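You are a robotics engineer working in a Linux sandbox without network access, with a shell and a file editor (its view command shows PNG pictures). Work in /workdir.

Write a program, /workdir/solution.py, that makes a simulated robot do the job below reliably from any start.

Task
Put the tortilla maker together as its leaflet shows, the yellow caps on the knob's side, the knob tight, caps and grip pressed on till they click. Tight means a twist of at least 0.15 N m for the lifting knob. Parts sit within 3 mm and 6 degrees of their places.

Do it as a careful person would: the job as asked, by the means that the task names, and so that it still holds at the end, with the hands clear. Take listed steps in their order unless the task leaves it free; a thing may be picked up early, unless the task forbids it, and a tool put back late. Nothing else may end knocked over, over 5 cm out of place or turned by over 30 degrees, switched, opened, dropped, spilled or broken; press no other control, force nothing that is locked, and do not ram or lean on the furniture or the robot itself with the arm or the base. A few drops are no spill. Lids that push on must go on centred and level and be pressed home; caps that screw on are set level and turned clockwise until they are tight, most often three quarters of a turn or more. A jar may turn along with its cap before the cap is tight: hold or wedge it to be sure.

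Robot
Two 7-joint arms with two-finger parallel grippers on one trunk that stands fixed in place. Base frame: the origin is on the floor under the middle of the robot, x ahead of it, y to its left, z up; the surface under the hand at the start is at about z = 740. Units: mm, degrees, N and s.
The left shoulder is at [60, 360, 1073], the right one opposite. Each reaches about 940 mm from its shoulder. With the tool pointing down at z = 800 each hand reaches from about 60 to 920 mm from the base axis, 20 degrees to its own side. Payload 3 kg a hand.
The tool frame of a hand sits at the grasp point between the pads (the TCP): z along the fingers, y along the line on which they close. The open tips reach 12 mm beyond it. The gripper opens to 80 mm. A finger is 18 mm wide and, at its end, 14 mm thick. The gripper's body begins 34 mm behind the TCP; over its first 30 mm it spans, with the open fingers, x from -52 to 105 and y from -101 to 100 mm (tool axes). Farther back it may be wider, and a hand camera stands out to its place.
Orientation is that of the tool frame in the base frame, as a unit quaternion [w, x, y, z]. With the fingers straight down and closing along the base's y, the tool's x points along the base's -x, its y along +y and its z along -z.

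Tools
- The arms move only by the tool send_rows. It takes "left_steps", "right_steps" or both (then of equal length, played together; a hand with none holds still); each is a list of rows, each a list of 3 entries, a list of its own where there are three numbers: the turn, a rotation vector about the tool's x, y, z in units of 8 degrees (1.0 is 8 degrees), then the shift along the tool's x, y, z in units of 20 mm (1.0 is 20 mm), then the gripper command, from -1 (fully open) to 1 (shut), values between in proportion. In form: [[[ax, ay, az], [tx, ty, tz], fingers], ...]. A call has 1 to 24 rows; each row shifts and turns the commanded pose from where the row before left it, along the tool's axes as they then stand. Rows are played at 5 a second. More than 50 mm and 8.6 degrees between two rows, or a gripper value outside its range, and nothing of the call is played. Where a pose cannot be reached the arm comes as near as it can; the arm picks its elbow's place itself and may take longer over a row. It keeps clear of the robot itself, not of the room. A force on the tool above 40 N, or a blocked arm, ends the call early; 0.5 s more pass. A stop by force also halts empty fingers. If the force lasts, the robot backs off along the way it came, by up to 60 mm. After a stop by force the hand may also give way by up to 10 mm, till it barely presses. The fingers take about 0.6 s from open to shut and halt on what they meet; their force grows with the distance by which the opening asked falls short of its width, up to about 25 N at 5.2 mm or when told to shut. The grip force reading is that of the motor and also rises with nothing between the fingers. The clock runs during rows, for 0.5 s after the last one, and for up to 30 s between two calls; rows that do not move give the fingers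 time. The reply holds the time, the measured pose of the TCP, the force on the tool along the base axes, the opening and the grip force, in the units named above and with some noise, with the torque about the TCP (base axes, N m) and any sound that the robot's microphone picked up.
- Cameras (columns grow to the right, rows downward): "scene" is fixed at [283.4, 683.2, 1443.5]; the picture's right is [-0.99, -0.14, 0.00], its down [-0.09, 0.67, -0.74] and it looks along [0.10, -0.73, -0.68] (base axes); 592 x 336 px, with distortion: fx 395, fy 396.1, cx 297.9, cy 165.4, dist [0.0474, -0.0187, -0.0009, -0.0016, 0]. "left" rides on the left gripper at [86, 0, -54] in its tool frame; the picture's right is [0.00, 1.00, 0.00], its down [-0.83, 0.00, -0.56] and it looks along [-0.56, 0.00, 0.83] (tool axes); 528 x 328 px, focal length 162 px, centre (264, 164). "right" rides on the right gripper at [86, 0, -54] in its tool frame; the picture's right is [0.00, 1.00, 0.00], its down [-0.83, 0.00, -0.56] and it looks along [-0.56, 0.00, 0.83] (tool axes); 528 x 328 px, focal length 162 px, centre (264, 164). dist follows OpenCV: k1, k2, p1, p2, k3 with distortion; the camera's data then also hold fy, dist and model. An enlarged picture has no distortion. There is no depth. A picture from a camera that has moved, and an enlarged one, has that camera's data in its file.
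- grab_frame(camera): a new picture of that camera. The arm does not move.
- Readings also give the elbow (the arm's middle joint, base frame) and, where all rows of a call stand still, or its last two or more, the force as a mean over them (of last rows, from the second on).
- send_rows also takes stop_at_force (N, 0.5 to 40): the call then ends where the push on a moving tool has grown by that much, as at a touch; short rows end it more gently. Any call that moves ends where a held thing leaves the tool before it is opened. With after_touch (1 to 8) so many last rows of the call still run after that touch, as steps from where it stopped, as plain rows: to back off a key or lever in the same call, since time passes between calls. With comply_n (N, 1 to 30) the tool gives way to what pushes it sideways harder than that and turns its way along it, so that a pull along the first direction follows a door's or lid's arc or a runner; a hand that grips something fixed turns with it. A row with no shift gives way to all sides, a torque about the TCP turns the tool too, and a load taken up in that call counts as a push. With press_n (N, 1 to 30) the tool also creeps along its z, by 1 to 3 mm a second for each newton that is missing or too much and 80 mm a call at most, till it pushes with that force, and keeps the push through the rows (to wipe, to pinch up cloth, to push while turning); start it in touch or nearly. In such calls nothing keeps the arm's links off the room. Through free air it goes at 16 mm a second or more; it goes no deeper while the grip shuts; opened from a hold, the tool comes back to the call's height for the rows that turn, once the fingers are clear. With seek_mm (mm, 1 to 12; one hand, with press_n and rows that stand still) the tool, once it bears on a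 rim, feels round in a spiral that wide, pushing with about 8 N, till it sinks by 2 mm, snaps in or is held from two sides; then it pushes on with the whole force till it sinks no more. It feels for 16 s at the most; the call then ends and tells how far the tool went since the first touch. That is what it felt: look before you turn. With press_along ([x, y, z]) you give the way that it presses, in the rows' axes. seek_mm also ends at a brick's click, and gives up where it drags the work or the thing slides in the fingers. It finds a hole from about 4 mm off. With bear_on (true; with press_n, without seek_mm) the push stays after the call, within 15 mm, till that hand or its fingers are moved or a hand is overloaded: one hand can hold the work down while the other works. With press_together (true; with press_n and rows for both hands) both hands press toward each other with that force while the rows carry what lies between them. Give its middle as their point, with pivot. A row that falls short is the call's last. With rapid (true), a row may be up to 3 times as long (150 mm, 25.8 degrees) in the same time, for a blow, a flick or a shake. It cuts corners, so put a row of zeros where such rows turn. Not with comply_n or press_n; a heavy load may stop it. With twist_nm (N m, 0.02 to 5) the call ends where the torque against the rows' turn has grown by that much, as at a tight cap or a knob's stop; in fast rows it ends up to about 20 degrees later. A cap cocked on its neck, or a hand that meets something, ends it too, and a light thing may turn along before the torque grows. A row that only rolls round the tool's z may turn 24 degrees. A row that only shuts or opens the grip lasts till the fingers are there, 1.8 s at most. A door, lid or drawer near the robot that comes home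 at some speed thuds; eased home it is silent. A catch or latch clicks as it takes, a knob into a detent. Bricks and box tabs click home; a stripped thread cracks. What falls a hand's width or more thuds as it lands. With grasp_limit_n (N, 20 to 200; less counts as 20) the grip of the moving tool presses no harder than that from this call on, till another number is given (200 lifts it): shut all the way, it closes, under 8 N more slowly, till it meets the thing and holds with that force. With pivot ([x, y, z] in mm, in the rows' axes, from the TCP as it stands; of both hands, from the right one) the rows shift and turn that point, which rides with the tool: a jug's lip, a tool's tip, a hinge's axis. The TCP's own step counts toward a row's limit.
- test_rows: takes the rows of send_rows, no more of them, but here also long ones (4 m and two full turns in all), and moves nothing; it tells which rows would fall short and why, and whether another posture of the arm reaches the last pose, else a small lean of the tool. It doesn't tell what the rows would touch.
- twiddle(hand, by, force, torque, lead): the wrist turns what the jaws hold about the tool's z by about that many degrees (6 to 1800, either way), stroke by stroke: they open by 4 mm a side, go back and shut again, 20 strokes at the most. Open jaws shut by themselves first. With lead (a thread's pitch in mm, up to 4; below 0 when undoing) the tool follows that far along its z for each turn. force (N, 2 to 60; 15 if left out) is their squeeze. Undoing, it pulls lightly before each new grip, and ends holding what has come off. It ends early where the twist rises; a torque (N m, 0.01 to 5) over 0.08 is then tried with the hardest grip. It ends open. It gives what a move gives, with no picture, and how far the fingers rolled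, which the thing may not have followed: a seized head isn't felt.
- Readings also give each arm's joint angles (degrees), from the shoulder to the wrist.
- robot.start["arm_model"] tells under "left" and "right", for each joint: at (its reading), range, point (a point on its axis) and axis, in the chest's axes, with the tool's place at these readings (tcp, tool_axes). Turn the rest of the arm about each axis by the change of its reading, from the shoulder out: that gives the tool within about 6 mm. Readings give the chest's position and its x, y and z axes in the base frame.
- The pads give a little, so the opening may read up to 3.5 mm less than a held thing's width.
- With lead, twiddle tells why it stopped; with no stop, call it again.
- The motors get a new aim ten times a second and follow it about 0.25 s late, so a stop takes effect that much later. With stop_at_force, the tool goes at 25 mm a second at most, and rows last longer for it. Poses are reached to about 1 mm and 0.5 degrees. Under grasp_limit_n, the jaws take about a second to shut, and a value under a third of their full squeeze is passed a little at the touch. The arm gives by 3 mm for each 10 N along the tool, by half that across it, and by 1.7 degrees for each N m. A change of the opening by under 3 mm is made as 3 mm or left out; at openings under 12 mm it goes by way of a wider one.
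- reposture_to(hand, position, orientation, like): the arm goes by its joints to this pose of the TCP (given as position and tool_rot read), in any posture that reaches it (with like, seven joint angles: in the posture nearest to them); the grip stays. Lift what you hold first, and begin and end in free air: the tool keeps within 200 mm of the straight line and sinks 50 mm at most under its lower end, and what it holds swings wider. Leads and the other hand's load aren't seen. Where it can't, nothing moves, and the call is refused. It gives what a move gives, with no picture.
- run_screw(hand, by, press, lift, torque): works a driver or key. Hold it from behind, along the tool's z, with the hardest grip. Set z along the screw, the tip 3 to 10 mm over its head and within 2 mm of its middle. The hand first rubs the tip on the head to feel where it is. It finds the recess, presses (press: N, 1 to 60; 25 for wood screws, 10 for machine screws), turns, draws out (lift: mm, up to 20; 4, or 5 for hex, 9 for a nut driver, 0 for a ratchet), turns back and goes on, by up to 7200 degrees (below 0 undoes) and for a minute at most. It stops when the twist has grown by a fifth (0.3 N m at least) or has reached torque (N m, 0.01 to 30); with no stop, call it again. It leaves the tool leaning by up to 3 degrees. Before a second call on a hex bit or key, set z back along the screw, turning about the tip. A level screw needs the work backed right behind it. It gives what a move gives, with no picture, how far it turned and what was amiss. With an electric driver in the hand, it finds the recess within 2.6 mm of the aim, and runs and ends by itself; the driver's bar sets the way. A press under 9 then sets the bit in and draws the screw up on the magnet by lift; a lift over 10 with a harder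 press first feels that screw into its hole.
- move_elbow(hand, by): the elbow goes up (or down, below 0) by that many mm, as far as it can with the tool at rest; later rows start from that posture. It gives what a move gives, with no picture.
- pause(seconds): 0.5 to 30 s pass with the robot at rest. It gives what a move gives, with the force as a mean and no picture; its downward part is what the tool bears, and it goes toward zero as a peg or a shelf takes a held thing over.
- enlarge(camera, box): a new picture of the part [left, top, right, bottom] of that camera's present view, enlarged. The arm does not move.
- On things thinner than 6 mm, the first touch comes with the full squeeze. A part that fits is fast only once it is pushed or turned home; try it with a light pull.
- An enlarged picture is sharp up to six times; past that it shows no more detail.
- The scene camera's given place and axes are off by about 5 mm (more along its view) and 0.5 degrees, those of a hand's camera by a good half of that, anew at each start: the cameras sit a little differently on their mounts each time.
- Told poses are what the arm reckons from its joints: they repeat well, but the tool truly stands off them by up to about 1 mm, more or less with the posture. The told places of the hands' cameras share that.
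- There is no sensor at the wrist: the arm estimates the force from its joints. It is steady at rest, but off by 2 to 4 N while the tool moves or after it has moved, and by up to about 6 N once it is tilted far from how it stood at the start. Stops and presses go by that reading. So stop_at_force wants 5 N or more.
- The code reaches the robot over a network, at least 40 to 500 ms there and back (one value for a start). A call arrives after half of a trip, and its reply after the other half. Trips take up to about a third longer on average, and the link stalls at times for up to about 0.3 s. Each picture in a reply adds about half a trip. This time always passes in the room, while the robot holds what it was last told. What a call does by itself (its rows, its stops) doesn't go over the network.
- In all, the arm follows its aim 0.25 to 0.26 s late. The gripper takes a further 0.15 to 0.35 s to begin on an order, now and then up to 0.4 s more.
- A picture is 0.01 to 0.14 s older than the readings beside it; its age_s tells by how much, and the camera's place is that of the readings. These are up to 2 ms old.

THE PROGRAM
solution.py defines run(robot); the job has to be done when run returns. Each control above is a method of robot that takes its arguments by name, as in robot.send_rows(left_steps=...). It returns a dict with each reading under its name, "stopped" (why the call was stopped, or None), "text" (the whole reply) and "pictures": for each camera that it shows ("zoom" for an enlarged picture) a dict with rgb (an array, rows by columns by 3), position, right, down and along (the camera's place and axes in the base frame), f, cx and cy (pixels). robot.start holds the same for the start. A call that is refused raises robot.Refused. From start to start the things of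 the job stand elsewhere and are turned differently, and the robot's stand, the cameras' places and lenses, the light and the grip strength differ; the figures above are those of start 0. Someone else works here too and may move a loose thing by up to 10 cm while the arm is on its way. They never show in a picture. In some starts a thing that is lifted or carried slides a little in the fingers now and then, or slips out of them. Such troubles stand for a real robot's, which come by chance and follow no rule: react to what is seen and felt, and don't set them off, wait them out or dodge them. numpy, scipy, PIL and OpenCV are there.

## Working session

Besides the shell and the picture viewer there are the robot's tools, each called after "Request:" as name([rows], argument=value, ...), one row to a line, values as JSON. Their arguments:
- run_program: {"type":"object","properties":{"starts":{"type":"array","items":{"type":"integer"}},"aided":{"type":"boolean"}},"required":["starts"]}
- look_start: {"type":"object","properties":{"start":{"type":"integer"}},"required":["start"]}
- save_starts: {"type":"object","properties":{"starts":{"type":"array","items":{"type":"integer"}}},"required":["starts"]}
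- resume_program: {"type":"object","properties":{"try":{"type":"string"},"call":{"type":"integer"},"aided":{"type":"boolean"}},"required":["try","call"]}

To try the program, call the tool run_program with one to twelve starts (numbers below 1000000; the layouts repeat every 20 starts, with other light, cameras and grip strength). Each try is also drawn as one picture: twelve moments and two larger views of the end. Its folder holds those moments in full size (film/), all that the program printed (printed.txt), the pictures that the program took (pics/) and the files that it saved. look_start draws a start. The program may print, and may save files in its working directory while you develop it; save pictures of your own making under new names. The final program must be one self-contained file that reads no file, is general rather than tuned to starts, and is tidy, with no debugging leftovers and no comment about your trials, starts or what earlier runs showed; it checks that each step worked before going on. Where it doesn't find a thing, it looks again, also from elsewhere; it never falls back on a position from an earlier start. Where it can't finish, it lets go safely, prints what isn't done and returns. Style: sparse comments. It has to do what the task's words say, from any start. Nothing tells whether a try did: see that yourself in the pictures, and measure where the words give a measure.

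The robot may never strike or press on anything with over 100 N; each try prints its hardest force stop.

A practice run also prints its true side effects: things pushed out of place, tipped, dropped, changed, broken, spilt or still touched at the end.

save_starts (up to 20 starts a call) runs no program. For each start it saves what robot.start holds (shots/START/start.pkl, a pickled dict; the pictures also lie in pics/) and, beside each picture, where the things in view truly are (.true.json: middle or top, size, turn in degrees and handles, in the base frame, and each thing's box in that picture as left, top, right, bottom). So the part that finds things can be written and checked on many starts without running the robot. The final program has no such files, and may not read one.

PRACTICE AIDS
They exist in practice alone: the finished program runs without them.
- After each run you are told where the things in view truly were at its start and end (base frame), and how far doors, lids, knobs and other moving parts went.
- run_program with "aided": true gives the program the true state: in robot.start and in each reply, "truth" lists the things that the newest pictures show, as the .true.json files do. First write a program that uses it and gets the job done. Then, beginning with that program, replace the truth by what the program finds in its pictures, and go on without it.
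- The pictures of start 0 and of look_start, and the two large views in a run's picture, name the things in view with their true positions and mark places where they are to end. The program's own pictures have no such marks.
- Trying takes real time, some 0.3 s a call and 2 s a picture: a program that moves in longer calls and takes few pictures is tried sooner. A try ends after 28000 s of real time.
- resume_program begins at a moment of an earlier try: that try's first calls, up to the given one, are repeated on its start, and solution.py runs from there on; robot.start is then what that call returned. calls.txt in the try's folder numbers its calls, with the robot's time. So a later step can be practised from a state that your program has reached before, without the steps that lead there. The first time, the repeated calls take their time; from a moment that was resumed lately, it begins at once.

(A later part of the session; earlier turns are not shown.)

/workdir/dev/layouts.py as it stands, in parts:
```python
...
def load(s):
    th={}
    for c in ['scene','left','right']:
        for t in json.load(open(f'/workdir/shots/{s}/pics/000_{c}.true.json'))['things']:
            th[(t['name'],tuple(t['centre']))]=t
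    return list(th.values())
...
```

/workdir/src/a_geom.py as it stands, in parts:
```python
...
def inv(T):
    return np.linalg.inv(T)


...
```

```bash
cd /workdir && ls runs/047_start210/pics | sort -n | sed -n '1,6p;600,606p'; cat runs/047_start210/pics/$(ls runs/047_start210/pics | sort -n | sed -n '601p'); python3 - <<'E'
import json,glob
fs=sorted(glob.glob('/workdir/runs/047_start210/pics/*.json'),key=lambda f:int(f.split('/')[-1].split('_')[0]))
for f in fs[130:330]:
    p=json.load(open(f)); 
    print(f.split('/')[-1].split('_')[0],[round(x) for x in p['position']],round(p['f']),end=' | ')
E
```

```text
000_left.json
000_left.png
000_right.json
000_right.png
000_scene.json
000_scene.png
711_zoom.png
713_zoom.json
713_zoom.png
715_zoom.json
715_zoom.png
717_zoom.json
717_zoom.png
{"position": [646.7, -14.7, 865.6], "right": [0.9965, -0.0841, 0.0009], "down": [-0.0719, -0.8471, 0.5265], "along": [-0.0435, -0.5247, -0.8502], "f": 280.9, "cx": 458.2, "cy": 64.2, "age_s": 0.079}380 [296, 341, 1132] 324 | 381 [296, 341, 1132] 324 | 382 [296, 341, 1132] 324 | 383 [296, 341, 1132] 324 | 386 [296, 80, 1132] 324 | 387 [296, 80, 1132] 324 | 388 [296, 80, 1132] 324 | 389 [296, 80, 1132] 324 | 392 [508, 80, 1132] 324 | 393 [508, 80, 1132] 324 | 394 [508, 80, 1132] 324 | 395 [508, 80, 1132] 324 | 398 [508, 341, 1132] 324 | 399 [508, 341, 1132] 324 | 400 [508, 341, 1132] 324 | 401 [508, 341, 1132] 324 | 405 [298, -339, 1131] 324 | 406 [298, -339, 1131] 324 | 407 [298, -339, 1131] 324 | 408 [298, -339, 1131] 324 | 411 [298, -78, 1131] 324 | 412 [298, -78, 1131] 324 | 414 [298, -78, 1131] 324 | 415 [298, -78, 1131] 324 | 418 [509, -79, 1131] 324 | 419 [509, -79, 1131] 324 | 420 [509, -79, 1131] 324 | 421 [509, -79, 1131] 324 | 424 [509, -338, 1131] 324 | 425 [509, -338, 1131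] 324 | 426 [509, -338, 1131] 324 | 427 [509, -338, 1131] 324 | 431 [612, -174, 945] 302 | 432 [612, -174, 945] 478 | 437 [638, 29, 870] 162 | 438 [638, 29, 870] 606 | 444 [639, 31, 850] 553 | 449 [647, 53, 863] 325 | 450 [647, 53, 863] 521 | 451 [647, 53, 863] 678 | 454 [647, 46, 862] 316 | 455 [647, 46, 862] 521 | 456 [647, 46, 862] 672 | 459 [647, 39, 863] 312 | 462 [645, 33, 862] 303 | 464 [645, 27, 863] 298 | 466 [645, 22, 862] 293 | 468 [644, 15, 863] 286 | 469 [645, 15, 863] 521 | 471 [644, 9, 864] 282 | 473 [645, 8, 864] 284 | 475 [643, 10, 862] 281 | 477 [644, 8, 863] 282 | 479 [643, 11, 861] 282 | 481 [644, 10, 862] 283 | 482 [644, 10, 862] 521 | 484 [645, 13, 862] 287 | 486 [645, 11, 863] 286 | 487 [645, 11, 863] 521 | 489 [643, 13, 862] 282 | 491 [644, 10, 862] 282 | 492 [644, 10, 862] 521 | 494 [644, 13, 862] 284 | 496 [644, 9, 863] 282 | 498 [645, 12, 862] 282 | 500 [645, 9, 863] 284 | 501 [645, 9, 863] 521 | 503 [645, 12, 862] 285 | 506 [646, 10, 862] 286 | 507 [646, 10, 862] 521 | 509 [645, 13, 862] 289 | 511 [646, 7, 863] 282 | 513 [645, 6, 864] 283 | 515 [645, 8, 863] 282 | 517 [645, 8, 863] 282 | 519 [646, 10, 863] 287 | 521 [646, 8, 863] 286 | 523 [646, 11, 863] 286 | 525 [646, 6, 864] 282 | 527 [646, 9, 863] 283 | 529 [646, 8, 864] 283 | 531 [645, 10, 864] 284 | 533 [645, 7, 864] 282 | 535 [647, 10, 863] 284 | 537 [646, 7, 864] 284 | 539 [646, 10, 862] 285 | 541 [647, 8, 863] 284 | 543 [646, 10, 863] 284 | 545 [645, 6, 863] 282 | 548 [647, 9, 863] 284 | 550 [647, 8, 863] 284 | 552 [646, 10, 864] 286 | 554 [645, 3, 864] 282 | 556 [645, 3, 864] 282 | 558 [645, 6, 863] 282 | 560 [645, 5, 864] 281 | 562 [646, 7, 863] 282 | 564 [645, 6, 864] 282 | 566 [645, 9, 864] 284 | 568 [645, 3, 864] 283 | 570 [645, 5, 863] 282 | 572 [645, 5, 863] 282 | 574 [645, 7,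 864] 282 | 576 [645, 4, 864] 281 | 578 [645, 6, 864] 282 | 580 [646, 4, 864] 282 | 582 [645, 7, 862] 282 | 584 [645, 6, 863] 281 | 586 [645, 7, 864] 284 | 588 [646, 6, 864] 282 | 590 [645, 8, 864] 282 | 593 [646, 6, 864] 282 | 595 [645, 9, 864] 285 | 597 [644, 5, 864] 281 | 599 [645, 8, 863] 282 | 601 [646, 2, 864] 282 | 603 [646, -2, 865] 283 | 605 [646, 0, 864] 282 | 607 [646, 0, 864] 281 | 609 [647, 2, 864] 282 | 611 [647, 1, 864] 282 | 613 [646, 4, 864] 281 | 615 [648, 2, 864] 284 | 617 [647, 5, 863] 282 | 619 [647, 4, 864] 283 | 621 [647, 6, 863] 282 | 623 [647, 4, 864] 283 | 625 [649, 7, 863] 284 | 627 [648, 4, 864] 283 | 629 [648, 6, 864] 282 | 631 [648, 3, 864] 283 | 633 [649, 7, 864] 287 | 635 [649, 5, 864] 285 | 637 [648, 7, 863] 283 | 640 [648, 4, 863] 282 | 642 [647, 7, 863] 282 | 644 [648, 3, 864] 282 | 646 [650, 5, 863] 286 | 648 [650, 2, 863] 282 | 650 [648, 4, 864] 282 | 652 [648, 3, 864] 284 | 654 [649, 5, 864] 287 | 656 [648, -1, 865] 282 | 658 [649, -2, 865] 282 | 660 [649, 1, 864] 282 | 662 [649, -1, 865] 282 | 664 [649, 2, 863] 282 | 666 [649, 1, 864] 282 | 668 [649, 4, 864] 283 | 670 [649, 1, 865] 282 | 672 [649, 3, 864] 283 | 674 [649, 1, 864] 282 | 676 [648, 3, 865] 284 | 678 [649, -2, 866] 282 | 680 [648, 0, 864] 282 | 682 [648, -1, 864] 282 | 684 [648, 2, 864] 282 | 686 [648, -2, 865] 282 | 689 [650, 1, 864] 283 | 691 [650, -2, 865] 282 | 693 [649, 0, 864] 282 | 695 [649, -1, 864] 282 | 697 [648, 1, 865] 282 | 699 [648, -3, 866] 281 | 701 [650, -1, 866] 284 | 703 [650, -6, 865] 283 | 705 [648, -3, 864] 282 | 707 [648, -4, 864] 282 | 709 [648, -2, 865] 282 | 711 [646, -10, 866] 281 | 713 [647, -15, 866] 281 | 715 [648, -20, 866] 281 | 717 [647, -24, 866] 281 | 719 [647, -27, 866] 280 | 721 [647, -31, 867] 279 | 723 [647, -34, 867] 280 | 725 [646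, -32, 866] 279 | 727 [646, -32, 868] 279 | 729 [646, -30, 866] 279 | 731 [646, -31, 867] 280 | 733 [646, -29, 866] 279 | 735 [646, -31, 866] 279 | 737 [647, -29, 866] 280 | 740 [647, -32, 866] 280 | 742 [646, -30, 866] 280 | 744 [646, -32, 867] 280 | 746 [647, -30, 866] 280 | 748 [647, -32, 867] 280 | 750 [647, -32, 866] 279 | 752 [647, -33, 867] 280 | 754 [646, -32, 866] 279 | 756 [646, -34, 867] 279 | 758 [646, -34, 867] 279 | 760 [646, -35, 867] 279 | 762 [646, -33, 866] 279 | 764 [646, -35, 867] 279 | 766 [646, -34, 866] 279 | 768 [646, -35, 867] 279 | 770 [646, -35, 867] 279 | 772 [647, -35, 867] 280 | 
```

```bash
cd /workdir && cat > dev/pics.py <<'E'
import sys,cv2,numpy as np,glob,os
run=sys.argv[1]; ims=[]
for n in sys.argv[2:]:
    f=f'/workdir/runs/{run}/pics/{int(n):03d}_zoom.png'
    im=cv2.imread(f); im=cv2.resize(im,(528,328)); cv2.putText(im,n,(5,20),0,.7,(0,0,255),2); ims.append(im)
while len(ims)%3: ims.append(np.zeros_like(ims[0]))
cv2.imwrite('/workdir/view/out.png',np.vstack([np.hstack(ims[i:i+3]) for i in range(0,len(ims),3)]))
E
cat > dev/places.py <<'E'
import json,glob,sys
fs=sorted(glob.glob(f'/workdir/runs/{sys.argv[1]}/pics/*.json'),key=lambda f:int(f.split('/')[-1].split('_')[0]))
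last=None
for f in fs:
    n=int(f.split('/')[-1].split('_')[0])
    if int(sys.argv[2])<=n<=int(sys.argv[3]):
        p=json.load(open(f))
        if p['position'][2]>1100:
            if last!='scan': print('SCAN',end=' | ')
            last='scan'; continue
        pos=[round(x) for x in p['position']]
        print(n,*( pos if pos!=last else []),end=' | '); last=pos
E
python3 dev/places.py 047_start210 250 379; echo; python3 dev/places.py 047_start210 772 1100; python3 dev/pics.py 047_start210 456 455 469 492 507 601 711 723 772
```

```text
252 325 -207 944 | 253 | 259 325 -213 925 | 263 421 -206 940 | 264 | 265 | 268 422 -206 924 | 269 | 270 | 278 422 -199 952 | 279 | 283 644 55 880 | 284 | 291 646 55 860 | 296 620 -178 944 | 297 | 298 | 301 619 -177 938 | 302 | 303 | 313 618 -178 876 | 320 618 -178 904 | 321 | 324 611 -180 944 | 325 | 341 612 -180 945 | 342 | 348 404 -393 865 | 349 | 355 404 -393 845 | 363 476 34 836 | 372 641 34 868 | 373 | 
772 647 -35 867 | 774 646 -33 866 | 776 646 -35 867 | 778 | 780 646 -36 867 | 782 644 -34 867 | 784 645 -36 867 | 786 647 -33 866 | 788 646 -35 867 | 790 646 -34 867 | 792 646 -36 867 | 798 647 -36 915 | 799 | SCAN | 856 611 -179 944 | 857 | 873 613 -184 945 | 874 | 878 649 -7 878 | 879 | 886 650 -15 856 | 887 | 892 655 81 792 | 893 | 894 | 895 | SCAN | 961 611 -178 945 | 962 | SCAN | 1019 612 -178 945 | 1020 | SCAN | 1077 612 -178 945 | 1078 | SCAN | 
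```

View /workdir/view/out.png

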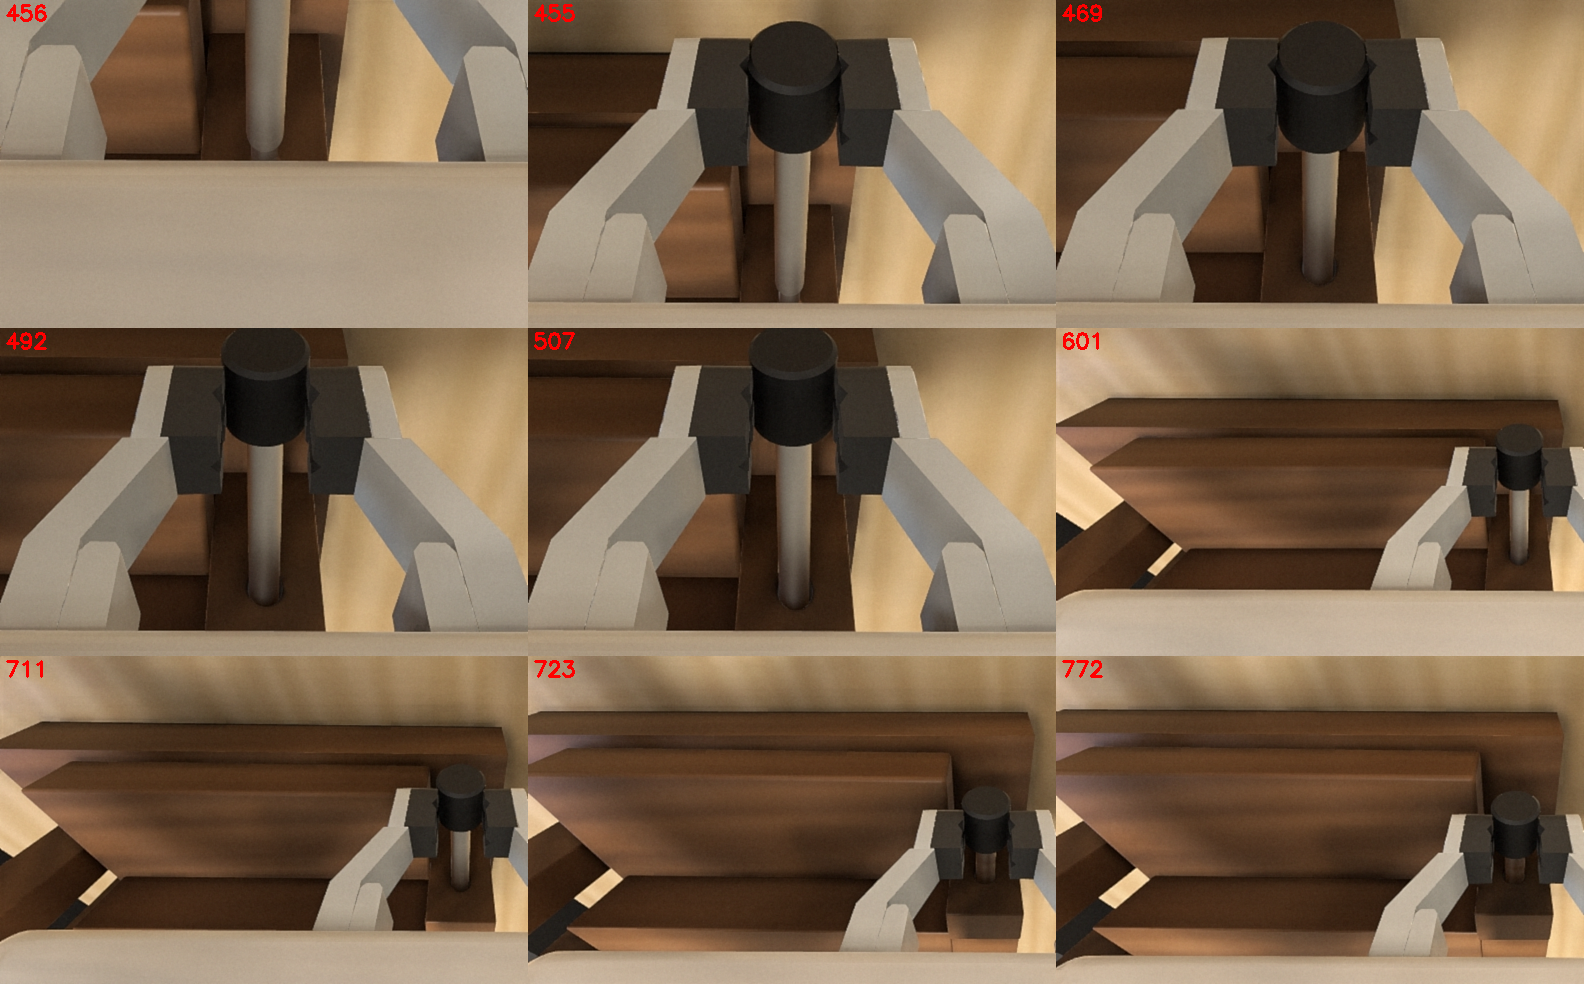

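```bash
cd /workdir && python3 dev/pics.py 047_start210 432 438 798 799 857 874 879 886 892
```

```text
(no output)
```

View /workdir/view/out.png

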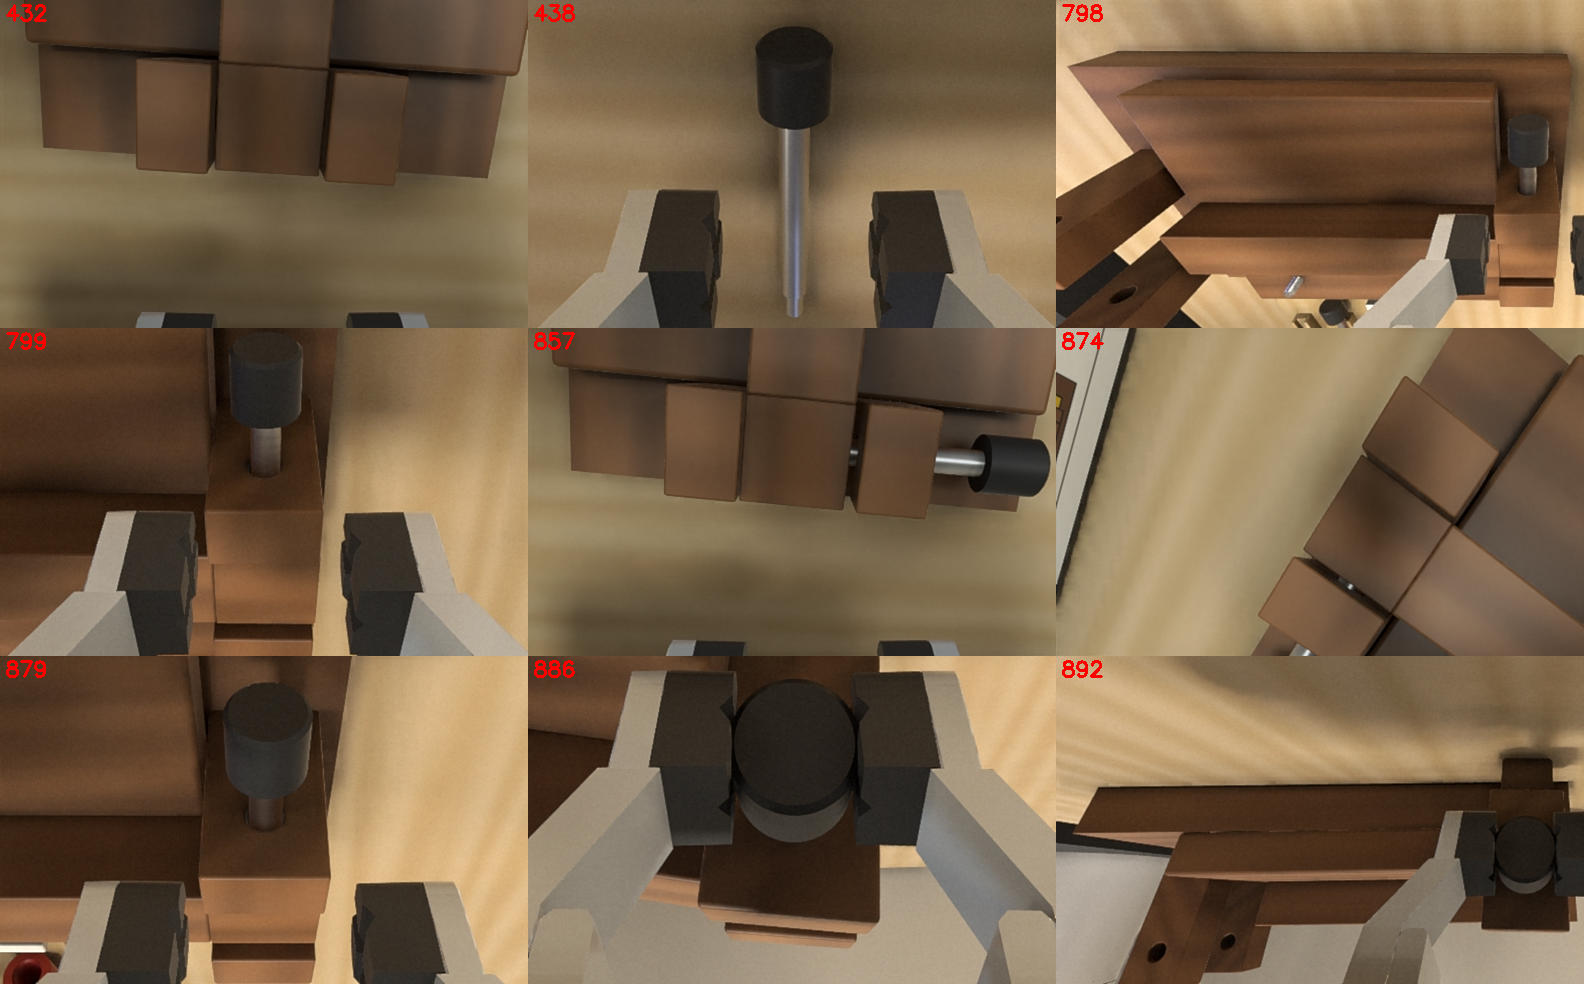

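```bash
cd /workdir && cat src/f_arm.py
```

```text
# ---------------------------------------------------------------- an arm

class World:
    """The link to the robot, its newest readings and the things that it knows of."""

    def __init__(self, robot):
        self.robot = robot
        self.state = dict(robot.start)
        self.things = []
        self.area = None
        self.heights = [TABLE]  # of the base's underside, as measured so far
        self.sways = itertools.cycle((0, 30, -25))  # each survey looks from other places
        self.heard = ""
        self.misses = []  # the arms and poses of grasps that came to nothing
        self.arms = {side: Arm(self, side) for side in HANDS}

    def call(self, control, **arguments):
        reply = getattr(self.robot, control)(**arguments)
        self.state.update(reply)
        self.heard += reply["text"]
        for arm in self.arms.values():
            if arm.held and arm.gap < 2.5:
                thing, arm.held = arm.held, None
                thing.pose = arm.pose @ arm.hold
                arm.aim = arm.pose
                if min(t.clearance(thing.points) for t in self.assembly) > 0:
                    self.forget(thing)
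                raise Failed(f"the {thing.kind} slipped out of the fingers")
        return reply

    def play(self, paths, **options):
        """Sends each arm through its poses. Returns why it stopped early, if it did."""
        for first in range(0, max(map(len, paths.values())), 24):
            steps = {arm.side + "_steps": arm.rows(path[first:first + 24]) for arm, path in paths.items()}
            stopped = self.call("send_rows", **steps, **options)["stopped"]
            if stopped or "press_n" in options:
                for arm in paths:
                    arm.aim = arm.pose
                return stopped
        return None

    def forget(self, thing):
        """Leaves the thing as a mere obstacle, to be sought anew in the next survey."""
        self.things[self.things.index(thing)] = Thing("clutter", thing.pose, thing.shape)

    def all(self, kind):
        return [t for t in self.things if t.kind == kind]

    def around(self, ignore=()):
        held = [arm.held for arm in self.arms.values()]
        return [t for t in self.things if t not in held and t not in ignore]

    def loose(self, kind):
        return [t for t in self.all(kind) if not t.seated]

    @property
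    def base(self):
        return self.all("base")[0]

    @property
    def assembly(self):
        return [self.base] + [t for t in self.things if t.seated]

    def carry(self, move):
        for thing in self.assembly:
            thing.pose = move @ thing.pose

    def clearance(self, points, radii=0.0, ignore=()):
        centre = points.mean(0)
        reach = (np.linalg.norm(points - centre, axis=1) + radii).max() + 40
        close = [t for t in self.around(ignore) if t.is_within(reach, centre)]
        return min([40, float((points[:, 2] - radii).min()) - TABLE] + [t.clearance(points, radii) for t in close])


class Arm:
    def __init__(self, world, side):
        self.world, self.side = world, side
        start = world.state
        self.chain = Chain(start["arm_model"][side], frame(start["chest position"], start["chest axes"]))
        self.aim = self.pose
        self.opening = 80.0
        self.held = self.hold = self.origin = self.entry = self.tint = None
        self.told_mount = self.mount = inv(self.pose) @ told_pose(start["pictures"][side])
        self.wide, self.pad_shots = start["pictures"][side], []
        self.home = pinch((450, 370 * SIDE[side], TABLE + 460))
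        self.home_joints = self.chain.solve(self.home)[0]

    def read(self, name):
        return np.array(self.world.state[f"{self.side}_{name}"], float)

    @property
    def pose(self):
        T = shift(self.read("position"))
        T[:3, :3] = Rotation.from_quat(np.roll(self.read("tool_rot"), -1)).as_matrix()
        return T

    @property
    def gap(self):
        return float(self.read("finger_gap"))

    @property
    def other(self):
        return self.world.arms[OTHER[self.side]]

    @property
    def is_parked(self):
        return distance(self.aim, self.home) < 30

    def rows(self, path):
        rows = []
        for T in path:
            step, self.aim = inv(self.aim) @ T, T
            rows.append([(rotvec(step) / 8).tolist(), (step[:3, 3] / 20).tolist(), 1 - self.opening / 40])
        return rows

    def path(self, T, speed):
        count = max(distance(self.aim, T) / (speed / 5), angle(self.aim, T) / 7, 1)
        return between(self.aim, T, int(np.ceil(count)))

    def line(self, T, speed=150, **options):
        return self.world.play({self: self.path(T, speed)}, **options)

    def go(self, T, speed=150, **options):
        """A straight move that must not meet anything."""
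        stopped = self.line(T, speed, **options)
        if stopped or distance(self.pose, T) > 8 or angle(self.pose, T) > 4:
            self.aim = self.pose
            raise Failed(f"the {self.side} arm did not arrive ({stopped})")

    def rest(self):
        return self.world.play({self: [self.aim]})

    def fingers(self, opening):
        if opening != self.opening:
            self.opening = float(opening)
            if self.rest():  # a stop halts the fingers too
                self.rest()

    def links(self, q):
        """Balls that cover the wrist and the forearm."""
        T, elbow, wrist = self.chain.forward(q)
        centres = np.vstack([apply(T, [(0, 0, -150), (0, 0, -200), (0, 0, -250)]), np.linspace(wrist, elbow, 7)])
        return centres, np.array([48] * 3 + [72] * 6 + [105])

    def room(self, T):
        """How far the hand at T stays from everything on the table."""
        return self.world.clearance(apply(T, hand_shape(round(self.gap)).skin))

    def link_room(self, q):
        """How far the arm stays from the things and from the other arm."""
        return np.array([self.world.clearance(*self.links(q)), self.apart(q, self.other.read("joint angles"))])

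    def effort(self, T, opening, ignore=(), beside=None):
        """How awkward and how tight the pose is; infinite where it can't be taken."""
        def tightness(points, radii):
            room = self.world.clearance(points, radii, ignore)
            return 3 / room if room > 0.8 else np.inf

        pieces = hand_shape(round(opening)).pieces
        cost = tightness(apply(T, np.vstack(pieces[:6])), 0)
        q, awkward = self.chain.solve(T, passes=1) if np.isfinite(cost) else (None, 0)
        apart = 0 if q is None else self.apart(q, self.other.home_joints if beside is None else beside)
        if apart < 15:
            return np.inf
        centres, sizes = self.links(q)
        cost += tightness(apply(T, np.vstack(pieces[6:])), 2) + tightness(centres, sizes + 10)
        return cost + awkward + max(0, -SIDE[self.side] * T[1, 3]) / 200 + 30 / (apart - 10) - 1

    def apart(self, q, other_q):
        """The room between the two arms."""
        tools, balls = [], []
        for arm, joints in ((self, q), (self.other, other_q)):
            tools.append(Thing("hand", arm.chain.forward(joints)[0], hand_shape(30)))
            balls.append(arm.links(joints))
        (a, ra), (b, rb) = balls
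        return min((np.linalg.norm(a[:, None] - b, axis=2) - ra[:, None] - rb).min(), tools[0].clearance(b, rb),
                   tools[1].clearance(a, ra), tools[0].clearance(tools[1].points[::3]))

    def is_free(self, q0, q1, margin=14):
        """Whether the way between two postures, swung or straight, is clear. The links need no more room than they have now."""
        count = int(np.ceil(np.abs(q1 - q0).max() / 2.5)) + 1
        straight = np.linspace(*(self.chain.forward(q)[0][:3, 3] for q in (q0, q1)), count)
        needed = np.minimum(self.link_room(self.read("joint angles")) - 5, margin)
        for q, point in zip(np.linspace(q0, q1, count), straight):
            swung = self.chain.forward(q)[0]
            for T in (swung, shift(point - swung[:3, 3]) @ swung):
                if self.room(T) < margin or self.held and self.world.clearance(apply(T @ self.hold, self.held.shape.skin)) < margin:
                    return False
            if (self.link_room(q) < needed).any():
                return False
        return True

    def lifted(self, T, height):
        """A pose above T, drawn away from the shoulder, the wall and the table's edge where they are close."""
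        out = (T[:3, 3] - self.chain.shoulder) * (1, 1, 0)
        way = unit(out) * np.clip(370 - np.linalg.norm(out), 0, height) + height * Z
        if self.world.area is not None:
            inward = np.clip(self.world.area[0] + (90, 110) - T[:2, 3], 0, (2 * height, height / 2))
            way[:2] = max(way[0], inward[0]), way[1] + inward[1]
        return shift(way) @ T

    def perches(self, T, q):
        """The poses in free air that a straight move reaches from T, with their distances and postures."""
        def reached(pose, margin):
            there = self.chain.solve(pose, q)[0]
            free = there is not None and self.is_free(there, there) and self.is_free(q, there, margin)
            return [(distance(pose, T), pose, there)] if free else []

        found = [(0, T, q)] if self.is_free(q, q) else []
        for height in (25, 50, 80, 120, 170, 230):
            found += reached(self.lifted(T, height), 3) or reached(raised(T, height), -np.inf)
        for x, size in itertools.product((-1, 1), (25, 50)) if not self.other.is_parked else ():
            found += reached(shift(x * size, SIDE[self.side] * size, size) @ T, 3)
        return found

    def route(self, T):
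        """The pose to rise to, the postures to swing through, and the pose from which to come down to T."""
        goal = self.chain.solve(T)[0]
        if goal is None:
            raise Failed(f"a place is out of the {self.side} arm's reach")
        aside = lambda q, x, y: [self.chain.solve(shift(x, y * SIDE[self.side], 0) @ self.chain.forward(q)[0], q)[0]]
        detours = (lambda a, b: [], lambda a, b: aside((a + b) / 2, -80, 0), lambda a, b: aside(b, -30, 150),
                   lambda a, b: aside(a, -30, 150), lambda a, b: [np.r_[self.home_joints[:6], (a[6] + b[6]) / 2]])
        starts = self.perches(self.aim, self.read("joint angles"))
        if not starts:
            return self.lifted(self.aim, 40), None, None
        options = itertools.product(range(len(detours)), starts, self.perches(T, goal))
        length = lambda k, start, end: 25 * k * (k + 2) + start[0] + end[0] + max(start[0], end[0])
        for k, (_, first, a), (_, last, b) in sorted(options, key=lambda option: length(*option)):
            stops = detours[k](a, b) + [b]
            if stops[0] is not None and all(self.is_free(*leg) for leg in zip([a] + stops, stops)):
                return first, stops, last
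        raise Failed(f"no free way for the {self.side} arm")

    def travel(self, T):
        for _ in range(4):
            first, stops, last = self.route(T)
            if first is self.aim:
                break
            self.go(first)
        else:
            raise Failed(f"no free way for the {self.side} arm")
        for q in stops[:-1]:
            self.swing(self.chain.forward(q)[0], q)
        self.swing(last, stops[-1])
        if last is not T:
            self.go(T, 100)

    def swing(self, T, q):
        quaternion = np.roll(Rotation.from_matrix(T[:3, :3]).as_quat(), 1)
        try:
            stopped = self.world.call("reposture_to", hand=self.side, position=T[:3, 3].tolist(),
                                      orientation=quaternion.tolist(), like=q.tolist())["stopped"]
        except self.world.robot.Refused:
            now, start, path = self.read("joint angles"), self.aim, []
            for pose in [self.chain.forward(p)[0] for p in np.linspace(now, q, 12)[1:-1]] + [T]:
                path += self.path(pose, 150)
                self.aim = pose
            self.aim = start
            stopped = self.world.play({self: path})
        self.aim = T
        if stopped or distance(self.pose, T) > 8 or angle(self.pose, T) > 4:
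            self.aim = self.pose
            raise Failed(f"the {self.side} arm did not arrive ({stopped})")

    def park(self):
        if not self.is_parked:
            self.travel(self.home)

    def picture(self, points=None, box=None):
        """The camera's picture, enlarged to a box or to what holds the points (tool frame)."""
        size = np.array(self.wide["rgb"].shape[1::-1])
        if box is None:
            uv = np.clip(View(self.wide, self.mount).project(points), 0, size)
            half = size / 2 * np.clip(((np.ptp(uv, axis=0) + 12) / size).max(), 1 / 6, 1)
            middle = np.clip((uv.min(0) + uv.max(0)) / 2, half, size - half)
            box = np.r_[middle - half, middle + half] / np.tile(size, 2)
        pixels = [int(round(v)) for v in np.tile(size, 2) * box]
        return self.world.robot.enlarge(camera=self.side, box=pixels)["pictures"]["zoom"]

    def look(self, points=None, box=None):
        """A view of the points (base frame), or of a share of the whole picture."""
        picture = self.picture(None if points is None else apply(inv(self.pose), points), box)
        tool = told_pose(picture) @ inv(self.told_mount)
        view = View(picture, tool @ self.mount, Thing("hand", tool, hand_shape(round(self.gap))))
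        view.tint = self.tint
        return view

    def calibrate(self):
        """Finds where the camera truly sits on the hand, from the finger pads at two openings."""
        self.mount, self.pad_shots = self.told_mount, []
        for opening in (80, 26):
            self.fingers(opening)
            pads = pad_shape(self.gap)
            if not self.pad_shots:
                view = View(self.picture([(0, -70, -15), (0, 70, 25)]), self.mount)
                moves = moves_about(self.mount, span(8, 1), span(8, 1), span(15, 1.5), 0, 0, 0)
                found = fit([view], pads, moves[np.argmax(sweep([view], pads, np.eye(4), moves, 0.6))],
                            (3, 3, 3, 0, 0, 1), (1.5, 1, 0.5), axes=self.mount)[0]
                self.mount = inv(found) @ self.mount
            halves = np.array_split(pads.edges[:, :3], 2)
            self.pad_shots += [(View(self.picture(half), self.mount), pads) for half in halves]
        self.fit_mount()

    def fit_mount(self, views=(), thing=None):
        """Fits the camera's place to the pads, and its aim to views of one thing from several sides."""
        shots = self.pad_shots + [(view, thing.shape) for view in views]

        def placed(view, v):
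            in_tool = inv(view.hand.pose) @ thing.pose @ motion(v[6:]) if view.hand else np.eye(4)
            return view.pose @ inv(self.mount @ motion(v)) @ in_tool

        x, sigma = np.zeros(12), np.array([3, 3, 3, 0.5, 0.5, 0.5, 9, 9, 9, 0.01, 0.01, 3])
        for reach in (1.2, 0.8, 0.5, 0.3, 0.25):
            traces = [{**t, "weight": t["weight"] * (0.1 if view.hand else 1)} for view, shape in shots
                      for t in trace_all([view], shape, placed(view, x), reach * (5 if view.hand else 1))]
            x = robust_step(lambda v: np.concatenate([misses([t], placed(t["view"], v)) for t in traces]), x, sigma, traces)
        score = np.mean([support([view], pads, placed(view, x), tolerance=0.2) for view, pads in self.pad_shots])
        log("mount", self.side, x, score, thing and (thing.pose @ motion(x[6:]))[:3, 3], [round(support([v], thing.shape, placed(v, x)), 2) for v in views])  # DEV
        if score < 0.6:
            raise Failed(f"the {self.side} camera does not show its fingers")
        self.mount = self.mount @ motion(x)
```

```bash
cd /workdir && cat src/c_parts.py | sed -n 1,148p
```

```text
# ---------------------------------------------------------------- the parts
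# The base's frame: x toward the notch and the knob, y toward the short posts, z up from the table.

def cross_hole(shape, half, y, z):
    for s in (-1, 1):
        shape.circle((s * half, y, z), s * X, 4.5, hole=True, weight=1.5)
    return shape


def base_shape():
    shape = Shape(3).cage((-85, -125, 0), (85, 125, 24), skip=(Z, -Z)).block((-85, -125, 0), (85, 125, 20))
    for s in (-1, 1):
        shape.block((-85, s * 71, 0), (85, s * 125, 24)).block((71, s * 16, 0), (85, s * 71, 24))
        shape.line((-85, s * 125, 24), (85, s * 125, 24), Z, s * Y).line((85, s * 16, 24), (85, s * 125, 24), Z, X)
        for t in (-1, 1):
            shape.recess(s * 26 - 7.2, t * 103 - 11.2, s * 26 + 7.2, t * 103 + 11.2, 24, weight=2)
    shape.block((-85, -71, 0), (-71, 71, 24)).line((-85, -125, 24), (-85, 125, 24), Z, -X)
    pocket = [(85, 16), (71, 16), (71, 71), (-71, 71), (-71, -71), (71, -71), (71, -16), (85, -16)]
    for a, b in zip(pocket, pocket[1:]):
        shape.line((*a, 24), (*b, 24), Z, Z, dark=1, weight=0.4)
    return shape.line((85, -16, 20), (85, 16, 20), Z, X, weight=0.4)


def notch_shape():
    """What tells the base's two long sides apart: the notch's walls, and the unbroken rim across from them."""
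    shape = Shape(2).line((-71, -13, 22.5), (-71, 13, 22.5), Z, Z)
    return shape.line((73, 16, 22.5), (83, 16, 22.5), Z, Z).line((73, -16, 22.5), (83, -16, 22.5), Z, Z)


def liner_shape():
    return (Shape(3).sheet((-69.3, -69.3, 0), (69.3, 69.3, 3.8), (X, Y, -X, -Y)).sheet((69.3, -14.8, 0), (98, 14.8, 3.8), (Y, -Y))
            .box((91, -14.5, 3.8), (98, 14.5, 21.7), 0.6, skip=(-Z,)))


def post_shape(height):
    shape = Shape(2).box((-10, -15, 16), (10, 15, height), 0.8).box((-7, -11, 0), (7, 11, 16), 0.3, skip=(Z,))
    return cross_hole(shape, 10, 0, height - 17)


def plate_shape():
    shape = Shape(3).box((-80, -87, 0), (80, 86, 20), 0.8, skip=(-Z,)).box((-14.8, -81, 20), (14.8, 118, 45), 0.8)
    return cross_hole(shape, 14.8, 103, 33).rod((55, -51, 20), Z, 11, 2.5, (False, True))


def lever_shape():
    shape = Shape(3).box((-15, -118, 0), (15, 125, 22), 0.8).rod((0, 125, 11), Y, 24, 7, (False, True))
    return cross_hole(shape, 15, -103, 11)


def holder_shape():
    shape = Shape(4).box((-95, -22, 0), (95, 22, 21), skip=(-Z,))
    for x in (-72, -24, 24, 72):
        shape.recess(x - 8, -12, x + 8, 12, 21)
    return shape


def rest_shape():
    shape = Shape(4).box((-100, -60, 0), (100, 60, 6), skip=(-Z,))
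    rails = [(-15, 15, 39, 14, 14)] + [r for y in (-43, -3) for r in ((48, 56, y, 9.5, 10.5), (-62, -20, y, 4.5, 15))]
    for (x0, x1, y, inner, top), s in itertools.product(rails, (-1, 1)):
        shape.block((x0, y + s * inner, 6), (x1, y + s * (inner + 3), top))
    for kind, T in ON_REST:
        shape.join(SHAPES[kind], T, solid=False)
    return shape


def leaflet_shape():
    """The leaning board, with y along its foot and z up its face."""
    return Shape(6).cage((0, -210, 0), (0.1, 210, 297), skip=(X,)).block((0, -210, 0), (14, 210, 297), 20)


@functools.cache
def hand_shape(opening):
    shape = Shape()
    finger = ((9, 0, 14.4, -5, 11.3), (10, 7, 22, -18, -5), (10.5, 12, 27, -34, -18))
    for s, (half, inner, outer, z0, z1) in itertools.product((-1, 1), finger):
        shape.block((-half, s * (opening / 2 + inner), z0), (half, s * (opening / 2 + outer), z1), 4)
    for lo, hi in (((-20, -101, -60), (20, 101, -34)), ((-30, -103, -140), (30, 103, -60)),
                   ((-52, -19, -87), (-20, 19, -47)), ((68, -16, -87), (107, 16, -47)), ((30, -8, -100), (68, 8, -66))):
        shape.block(lo, hi)
    return shape


def pad_shape(opening):
    """The borders of the dark finger pads, as the hand's own camera sees them."""
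    shape, g = Shape(0.8), opening / 2
    for s in (-1, 1):
        for a, b in (((8.79, 9.36, -4), (8.79, 9.36, 9)), ((8.8, 8.1, 10.55), (8.8, 1.8, 10.55)),
                     ((-8.8, 1.5, -4.56), (-8.8, 7.8, -4.56)), ((-7, 7.975, -5), (7, 7.975, -5))):
            shape.line((a[0], s * (g + a[1]), a[2]), (b[0], s * (g + b[1]), b[2]), X, X, dark=-s)
    return shape


SHAPES = {
    "base": base_shape(), "liner": liner_shape(), "short post": post_shape(66), "tall post": post_shape(90),
    "plate": plate_shape(), "lever": lever_shape(), "holder": holder_shape(), "leaflet": leaflet_shape(),
    "pin": Shape(1.5).rod((1, 0, 0), X, 17, 9).rod((18, 0, 0), X, 72.3, 4, (False, True)).rod((90.3, 0, 0), X, 11, 2.8, (False, True)),
    "cap": Shape(1.2).rod((0, 0, 0), X, 17.4, 8.95).circle((0, 0, 0), -X, 3.85, hole=True, weight=0.5),
    "grip": Shape(2).rod((0, 0, 0), X, 54, 13).circle((0, 0, 0), -X, 8.1, hole=True).circle((60, 0, 0), X, 8.7),
    "knob": Shape(1.5).rod((0, 0, 0), Z, 10, 9.9, (True, False)).rod((0, 0, 14), Z, 10, 14).circle((0, 0, 28), Z, 9, weight=0.3),
}
ON_REST = [("grip", shift(-30, 39, 19))] + [(kind, shift(x, y, 15)) for kind, x in (("pin", -90), ("cap", 43)) for y in (-43, -3)]
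SHAPES["rest"] = rest_shape()
ROUND = {"pin": X, "cap": X, "grip": X, "knob": Z}


def twins(kind):
    """The turns after which a part looks as before."""
    if kind == "lever":
        return [np.eye(4), shift(0, 0, 22) @ turn(Y, 180)]
    return [np.eye(4), turn(Z, 180)] if kind in ("short post", "tall post", "holder") else [np.eye(4)]


class Thing:
    def __init__(self, kind, pose, shape=None):
        self.kind = kind
        self.pose = pose
        self.shape = shape or SHAPES[kind]
        self.seated = False

    @property
    def middle(self):
        return apply(self.pose, self.shape.middle)

    @property
    def points(self):
        return apply(self.pose, self.shape.skin)

    @property
    def pieces(self):
        return [apply(self.pose, points) for points in self.shape.pieces]

    @property
    def solids(self):
        return self.shape.placed(self.pose)

    def is_within(self, reach, point):
        local = (point - self.pose[:3, 3]) @ self.pose[:3, :3]
        return max(*(self.shape.lo - local), *(local - self.shape.hi)) < reach

    def clearance(self, points, radii=0.0, cap=40.0):
        local = apply(inv(self.pose), points)
        radii = np.broadcast_to(radii, len(local))
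        outside = functools.reduce(np.maximum, np.maximum(self.shape.lo - local, local - self.shape.hi).T)
        near = outside - radii < cap
        return float((clearances(local[near], self.shape.solids) - radii[near]).min(initial=cap)) if near.any() else cap
```

```bash
cd /workdir && cat > dev/tools_at.py <<'E'
import json,glob,sys,numpy as np
from scipy.spatial.transform import Rotation as R
M=np.eye(4); M[:3,0]=[0,1,0]; M[:3,1]=[-.829,0,-.559]; M[:3,2]=[-.559,0,.829]; M[:3,3]=[86,0,-54]
np.set_printoptions(precision=1,suppress=True)
for n in sys.argv[2:]:
    p=json.load(open(f'/workdir/runs/{sys.argv[1]}/pics/{int(n):03d}_zoom.json'))
    C=np.eye(4); C[:3,0]=p['right']; C[:3,1]=p['down']; C[:3,2]=p['along']; C[:3,3]=p['position']
    T=C@np.linalg.inv(M)
    print(n,T[:3,3],'pitch',round(np.degrees(np.arcsin(T[2,0])),1),'roll',round(np.degrees(np.arcsin(T[2,1])),1),'yaw',round(np.degrees(np.arctan2(T[1,0],T[0,0])),1))
E
python3 dev/tools_at.py 047_start210 348 355 363 372 437 444 449 454 459 462 464 466 468 471 473 481 500 554 601 665 703 711 713 715 717 719 721 723 754 792; cat src/h_plan.py | sed -n 1,172p
```

```text
348 [ 407.8 -306.4  810.9] pitch -0.2 roll 0.1 yaw -92.3
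355 [ 406.9 -307.1  791. ] pitch -0.2 roll 0.2 yaw -91.8
363 [561.4  35.1 781.6] pitch 0.1 roll 0.1 yaw -179.3
372 [559.3  33.9 807.6] pitch 4.3 roll -0.3 yaw 0.1
437 [557.4  28.7 807.4] pitch 5.5 roll 0.2 yaw 0.3
444 [559.3  28.9 787.5] pitch 6.0 roll -0.1 yaw 1.3
449 [642.  -30.5 805.7] pitch 2.4 roll 0.1 yaw 86.8
454 [642.1 -38.1 804.8] pitch 2.4 roll 0.1 yaw 86.3
459 [641.5 -44.7 805.1] pitch 2.4 roll 0.1 yaw 86.3
462 [640.1 -50.5 804.8] pitch 2.4 roll 0.1 yaw 86.3
464 [639.7 -56.6 805.2] pitch 2.4 roll 0.1 yaw 86.3
466 [639.7 -62.  804.9] pitch 2.4 roll 0.1 yaw 86.3
468 [639.2 -68.3 805.3] pitch 2.4 roll 0.1 yaw 86.3
471 [638.4 -74.6 806.2] pitch 2.4 roll 0.1 yaw 86.3
473 [639.5 -75.5 806.5] pitch 2.4 roll 0.1 yaw 86.3
481 [638.4 -73.5 804.6] pitch 2.3 roll -0.3 yaw 86.4
500 [639.9 -74.3 805.2] pitch 2.7 roll 0.2 yaw 86.2
554 [639.  -80.3 806.9] pitch 2.3 roll 0.2 yaw 86.0
601 [639.6 -81.6 807.1] pitch 2.3 roll 0.1 yaw 85.8
# ---------------------------------------------------------------- choosing grasps

# Where each part is pinched: the points, best first, the yaws of the hand with the part's width there, and the pitches.
POST_SIDES = {0: 30, 90: 20, 180: 30, 270: 20}
GRASPS = {
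    "liner": ([(94.5, 0, 14)], {90: 7, 270: 7}, span(45, 15)),
    "short post": ([(0, 0, 54), (0, 0, 40), (0, 0, 27)], POST_SIDES, span(90, 15)),
    "tall post": ([(0, 0, 78), (0, 0, 56), (0, 0, 34)], POST_SIDES, span(90, 15)),
    "plate": ([(0, 3, 33), (0, -12, 33)], {90: 29.6, 270: 29.6}, span(30, 10)),
    "lever": ([(0, 5, 12), (0, -30, 12), (0, 40, 12)], {90: 30, 270: 30}, span(40, 10)),
    "pin": ([(7, 0, 0), (5, 0, 0)], {0: 18}, span(20, 10)),
    "cap": ([(12.5, 0, 0.6), (14, 0, 0.6), (5, 0, 0)], {180: 16.5}, span(60, 10)),
    "grip": ([(32, 0, 0), (44, 0, 0), (14, 0, 0)], {0: 26, 180: 26}, span(60, 15)),
    "knob": ([(0, 0, 20), (0, 0, 16)], {0: 28}, span(150, 15)),
}
# Further yaws, which only do for moving a part to a better place.
MAKESHIFTS = {"liner": {0: 29.4, 180: 29.4}, "pin": {180: 18}, "cap": {0: 16.5, 90: 17, 270: 17}, "knob": {180: 28}}
SLACK = 8  # how much wider than a part the fingers open around it


@dataclasses.dataclass
class Grasp:
    arm: Arm
    tool: np.ndarray  # in the part's frame
    width: float
    cost: float
    makeshift: bool = False
    start: np.ndarray = None  # the part's pose when it is taken
    goal: np.ndarray = None


@dataclasses.dataclass
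class Task:
    """Where a part is to go, in the frame of the base."""
    kind: str
    seats: list
    entry: np.ndarray  # from the seat to where the part is clear of it
    joint: tuple = None  # the point of the part that the camera should see
    extra: object = None  # a further cost of a grasp at its goal
    filter: object = None  # whether a grasp will do at its goal


def same_poses(thing):
    """The poses that the part can equally be said to have."""
    if thing.kind not in ROUND:
        return [max((thing.pose @ twin for twin in twins(thing.kind)), key=lambda T: round(T[2, 2], 1))]
    axis = ROUND[thing.kind]
    level = min((thing.pose @ turn(axis, a) for a in span(90, 0.5)), key=lambda T: abs(T[2, 1]))
    return [level @ turn(axis, a) for a in range(0, 360, 30)]


def all_grasps(world, kind):
    points, widths, pitches = GRASPS[kind]
    sides = {**widths, **MAKESHIFTS.get(kind, {})}
    for arm, (k, point), yaw, pitch, way in itertools.product(world.arms.values(), enumerate(points), sides, pitches, (3, 5.5, 8)):
        endwise = kind == "cap" and yaw % 180
        if not endwise or k == pitch == 0:
            tool = backed(pinch(SHAPES[kind].middle if endwise else point, yaw, pitch), way)
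            yield Grasp(arm, tool, sides[yaw], min((pitch / 30) ** 2, 5) + (way - 3) / 2.5 + 1.5 * k, yaw not in widths)


def strain(grasp, pose, ignore=()):
    """The effort of holding a part that is at this pose, and of getting to and from it."""
    T = pose @ grasp.tool
    if T[2, 2] > -0.45 or abs(T[2, 1]) > 0.55:
        return np.inf
    cost = grasp.arm.effort(T, grasp.width + SLACK, ignore)
    if np.isfinite(cost):
        cost += 0.3 * grasp.arm.effort(raised(backed(T, 25), 25), grasp.width + SLACK, ignore)
        cost += min(grasp.arm.chain.solve(grasp.arm.lifted(raised(T, 50), 60), passes=1)[1], 10)
    return cost + (lean(T[:3, 2], -Z) / 40) ** 2


def picks(world, thing, ignore=()):
    """The ways to take a part where it lies, the easiest first. Those like one that has failed count as harder."""
    options = []
    for grasp, start in itertools.product(all_grasps(world, thing.kind), same_poses(thing)):
        cost = grasp.cost + strain(grasp, start, ignore)
        if np.isfinite(cost):
            T = start @ grasp.tool
            cost += 3 * sum(arm is grasp.arm and distance(T, U) < 30 and angle(T, U) < 25 for arm, U in world.misses)
            options.append(dataclasses.replace(grasp, cost=cost, start=start))
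    return sorted(options, key=lambda g: g.cost)


def easiest(world, thing, extra=lambda grasp, pose: 0):
    """The best grasp on a part that is not lifted; a hand that is near it is preferred."""
    grasps = [g for g in picks(world, thing) if not g.makeshift]
    if grasp := cheapest(grasps, [thing.pose], lambda g, pose: distance(g.arm.aim, pose) / 100 + extra(g, g.start)):
        return grasp
    raise Failed(f"no way to take hold of the {thing.kind}")


def placing_cost(world, task, thing, grasp, goal):
    T, entry = goal @ grasp.tool, shift(world.base.pose[:3, :3] @ task.entry)
    if grasp.makeshift or lean(T[:3, 2], -Z) > 47 or task.filter and not task.filter(grasp, goal):
        return np.inf
    cost = strain(grasp, goal, [thing])
    if np.isinf(cost) or np.isinf(strain(grasp, entry @ goal, [thing])):
        return np.inf
    if task.joint is not None:
        screens = [s for t in world.assembly for s in t.solids]
        cost += 4 * hidden(apply(goal, [task.joint]), (T @ grasp.arm.mount)[:3, 3], screens)[0]
    return cost + 8 * (lean(T[:3, 2], -Z) > 33) + (task.extra(grasp, goal) if task.extra else 0)


def cheapest(grasps, goals, price, limit=np.inf):
    best = None
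    for grasp, goal in itertools.product(grasps, goals):
        if grasp.cost >= limit:
            break
        cost = grasp.cost + price(grasp, goal)
        if cost < limit:
            best, limit = dataclasses.replace(grasp, cost=cost, goal=goal), cost
    return best


def plan_placing(world, task, thing, grasps):
    return cheapest(grasps, [world.base.pose @ seat for seat in task.seats], functools.partial(placing_cost, world, task, thing))


def free_spots(world, thing):
    """Places on the bare table, the roomiest and most central first."""
    (x0, y0), (x1, _) = world.area
    spots = np.array([(x, y, TABLE + 2) for x in np.arange(x0 + 50, x1 - 150, 25) for y in np.arange(y0 + 100, 350, 25)])
    room = np.minimum(clearances(spots, [s for t in world.around([thing]) for s in t.solids]), spots[:, 0] - x0)
    radius = thing.shape.size / 2
    worth = np.minimum(room - radius, 60) - 0.15 * np.linalg.norm(spots[:, :2] - (480, 0), axis=1)
    chosen = []
    for k in np.argsort(-worth):
        if room[k] > 12 + min(radius, 60) and all(np.linalg.norm(spots[k] - spot) > 90 for spot in chosen):
            chosen.append(spots[k])
    return [spot - 2 * Z for spot in chosen[:10]]


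def leeway(world, thing, pose):
    """How far the part at this pose would be from the other things and from the table's edges."""
    points = apply(raised(pose, 3), thing.shape.skin)
    return min([t.clearance(points) for t in world.around([thing])] + [(points[:, :2] - world.area[0]).min()])


def landings(thing):
    """The stances in which a part can be set down, each with the tilt from which it then has to settle."""
    stances = range(3 if "post" in thing.kind else 1)
    if thing.kind not in ROUND or max(T[2, 2] for T in same_poses(thing)) > 0.95:
        return [(probes(thing.kind, stance)[0], 0) for stance in stances]
    tilts = [(0, 0), (15, 15), (-15, 15)] + ([(105, 40), (-105, 40)] if thing.kind == "knob" else [(30, 30), (-30, 30)])
    return [(on_floor(thing.shape, turn(Y, pitch)), tilt) for pitch, tilt in tilts]


def plan_stopover(world, task, thing, grasps, limit=np.inf):
    """A way to set the part down so that it can then be taken to its seat, or at least be stood up."""
    every, stances = list(all_grasps(world, thing.kind)), landings(thing)
    onward = sorted((p for g in every if task and g.cost < 3 and (p := plan_placing(world, task, thing, [g]))), key=lambda g: g.cost)
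    righting = [dataclasses.replace(g, cost=40) for g in every[2::3] if lean(g.tool[:3, 2], -Z) > 38
                and lean(g.tool[:3, 2], -Z) < 63 and apply(stances[0][0] @ g.tool, hand_shape(30).skin)[:, 2].min() > 0]
    best, price = None, lambda g, pose: strain(g, pose, [thing])
    for spot in free_spots(world, thing) if onward or not task else ():
        for (stance, tilt), yaw in itertools.product(stances, range(0, 360, 30)):
            pose = shift(spot) @ turn(Z, yaw) @ stance
            if thing.shape.is_large and leeway(world, thing, pose) < 25:
                continue
            second = cheapest(onward + righting, [pose], price, limit) if task else None
            later = tilt / 4 + (second.cost if second else 80 * bool(task))
            if first := cheapest(grasps, [pose], price, limit - later):
                limit = first.cost + later
                best = dataclasses.replace(first, cost=limit)
        if best and limit < 25:
            break
    return best

Traceback (most recent call last):
  File "/workdir/dev/tools_at.py", line 6, in <module>
    p=json.load(open(f'/workdir/runs/{sys.argv[1]}/pics/{int(n):03d}_zoom.json'))
                ~~~~^^^^^^^^^^^^^^^^^^^^^^^^^^^^^^^^^^^^^^^^^^^^^^^^^^^^^^^^^^^^
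FileNotFoundError: [Errno 2] No such file or directory: '/workdir/runs/047_start210/pics/665_zoom.json'
```

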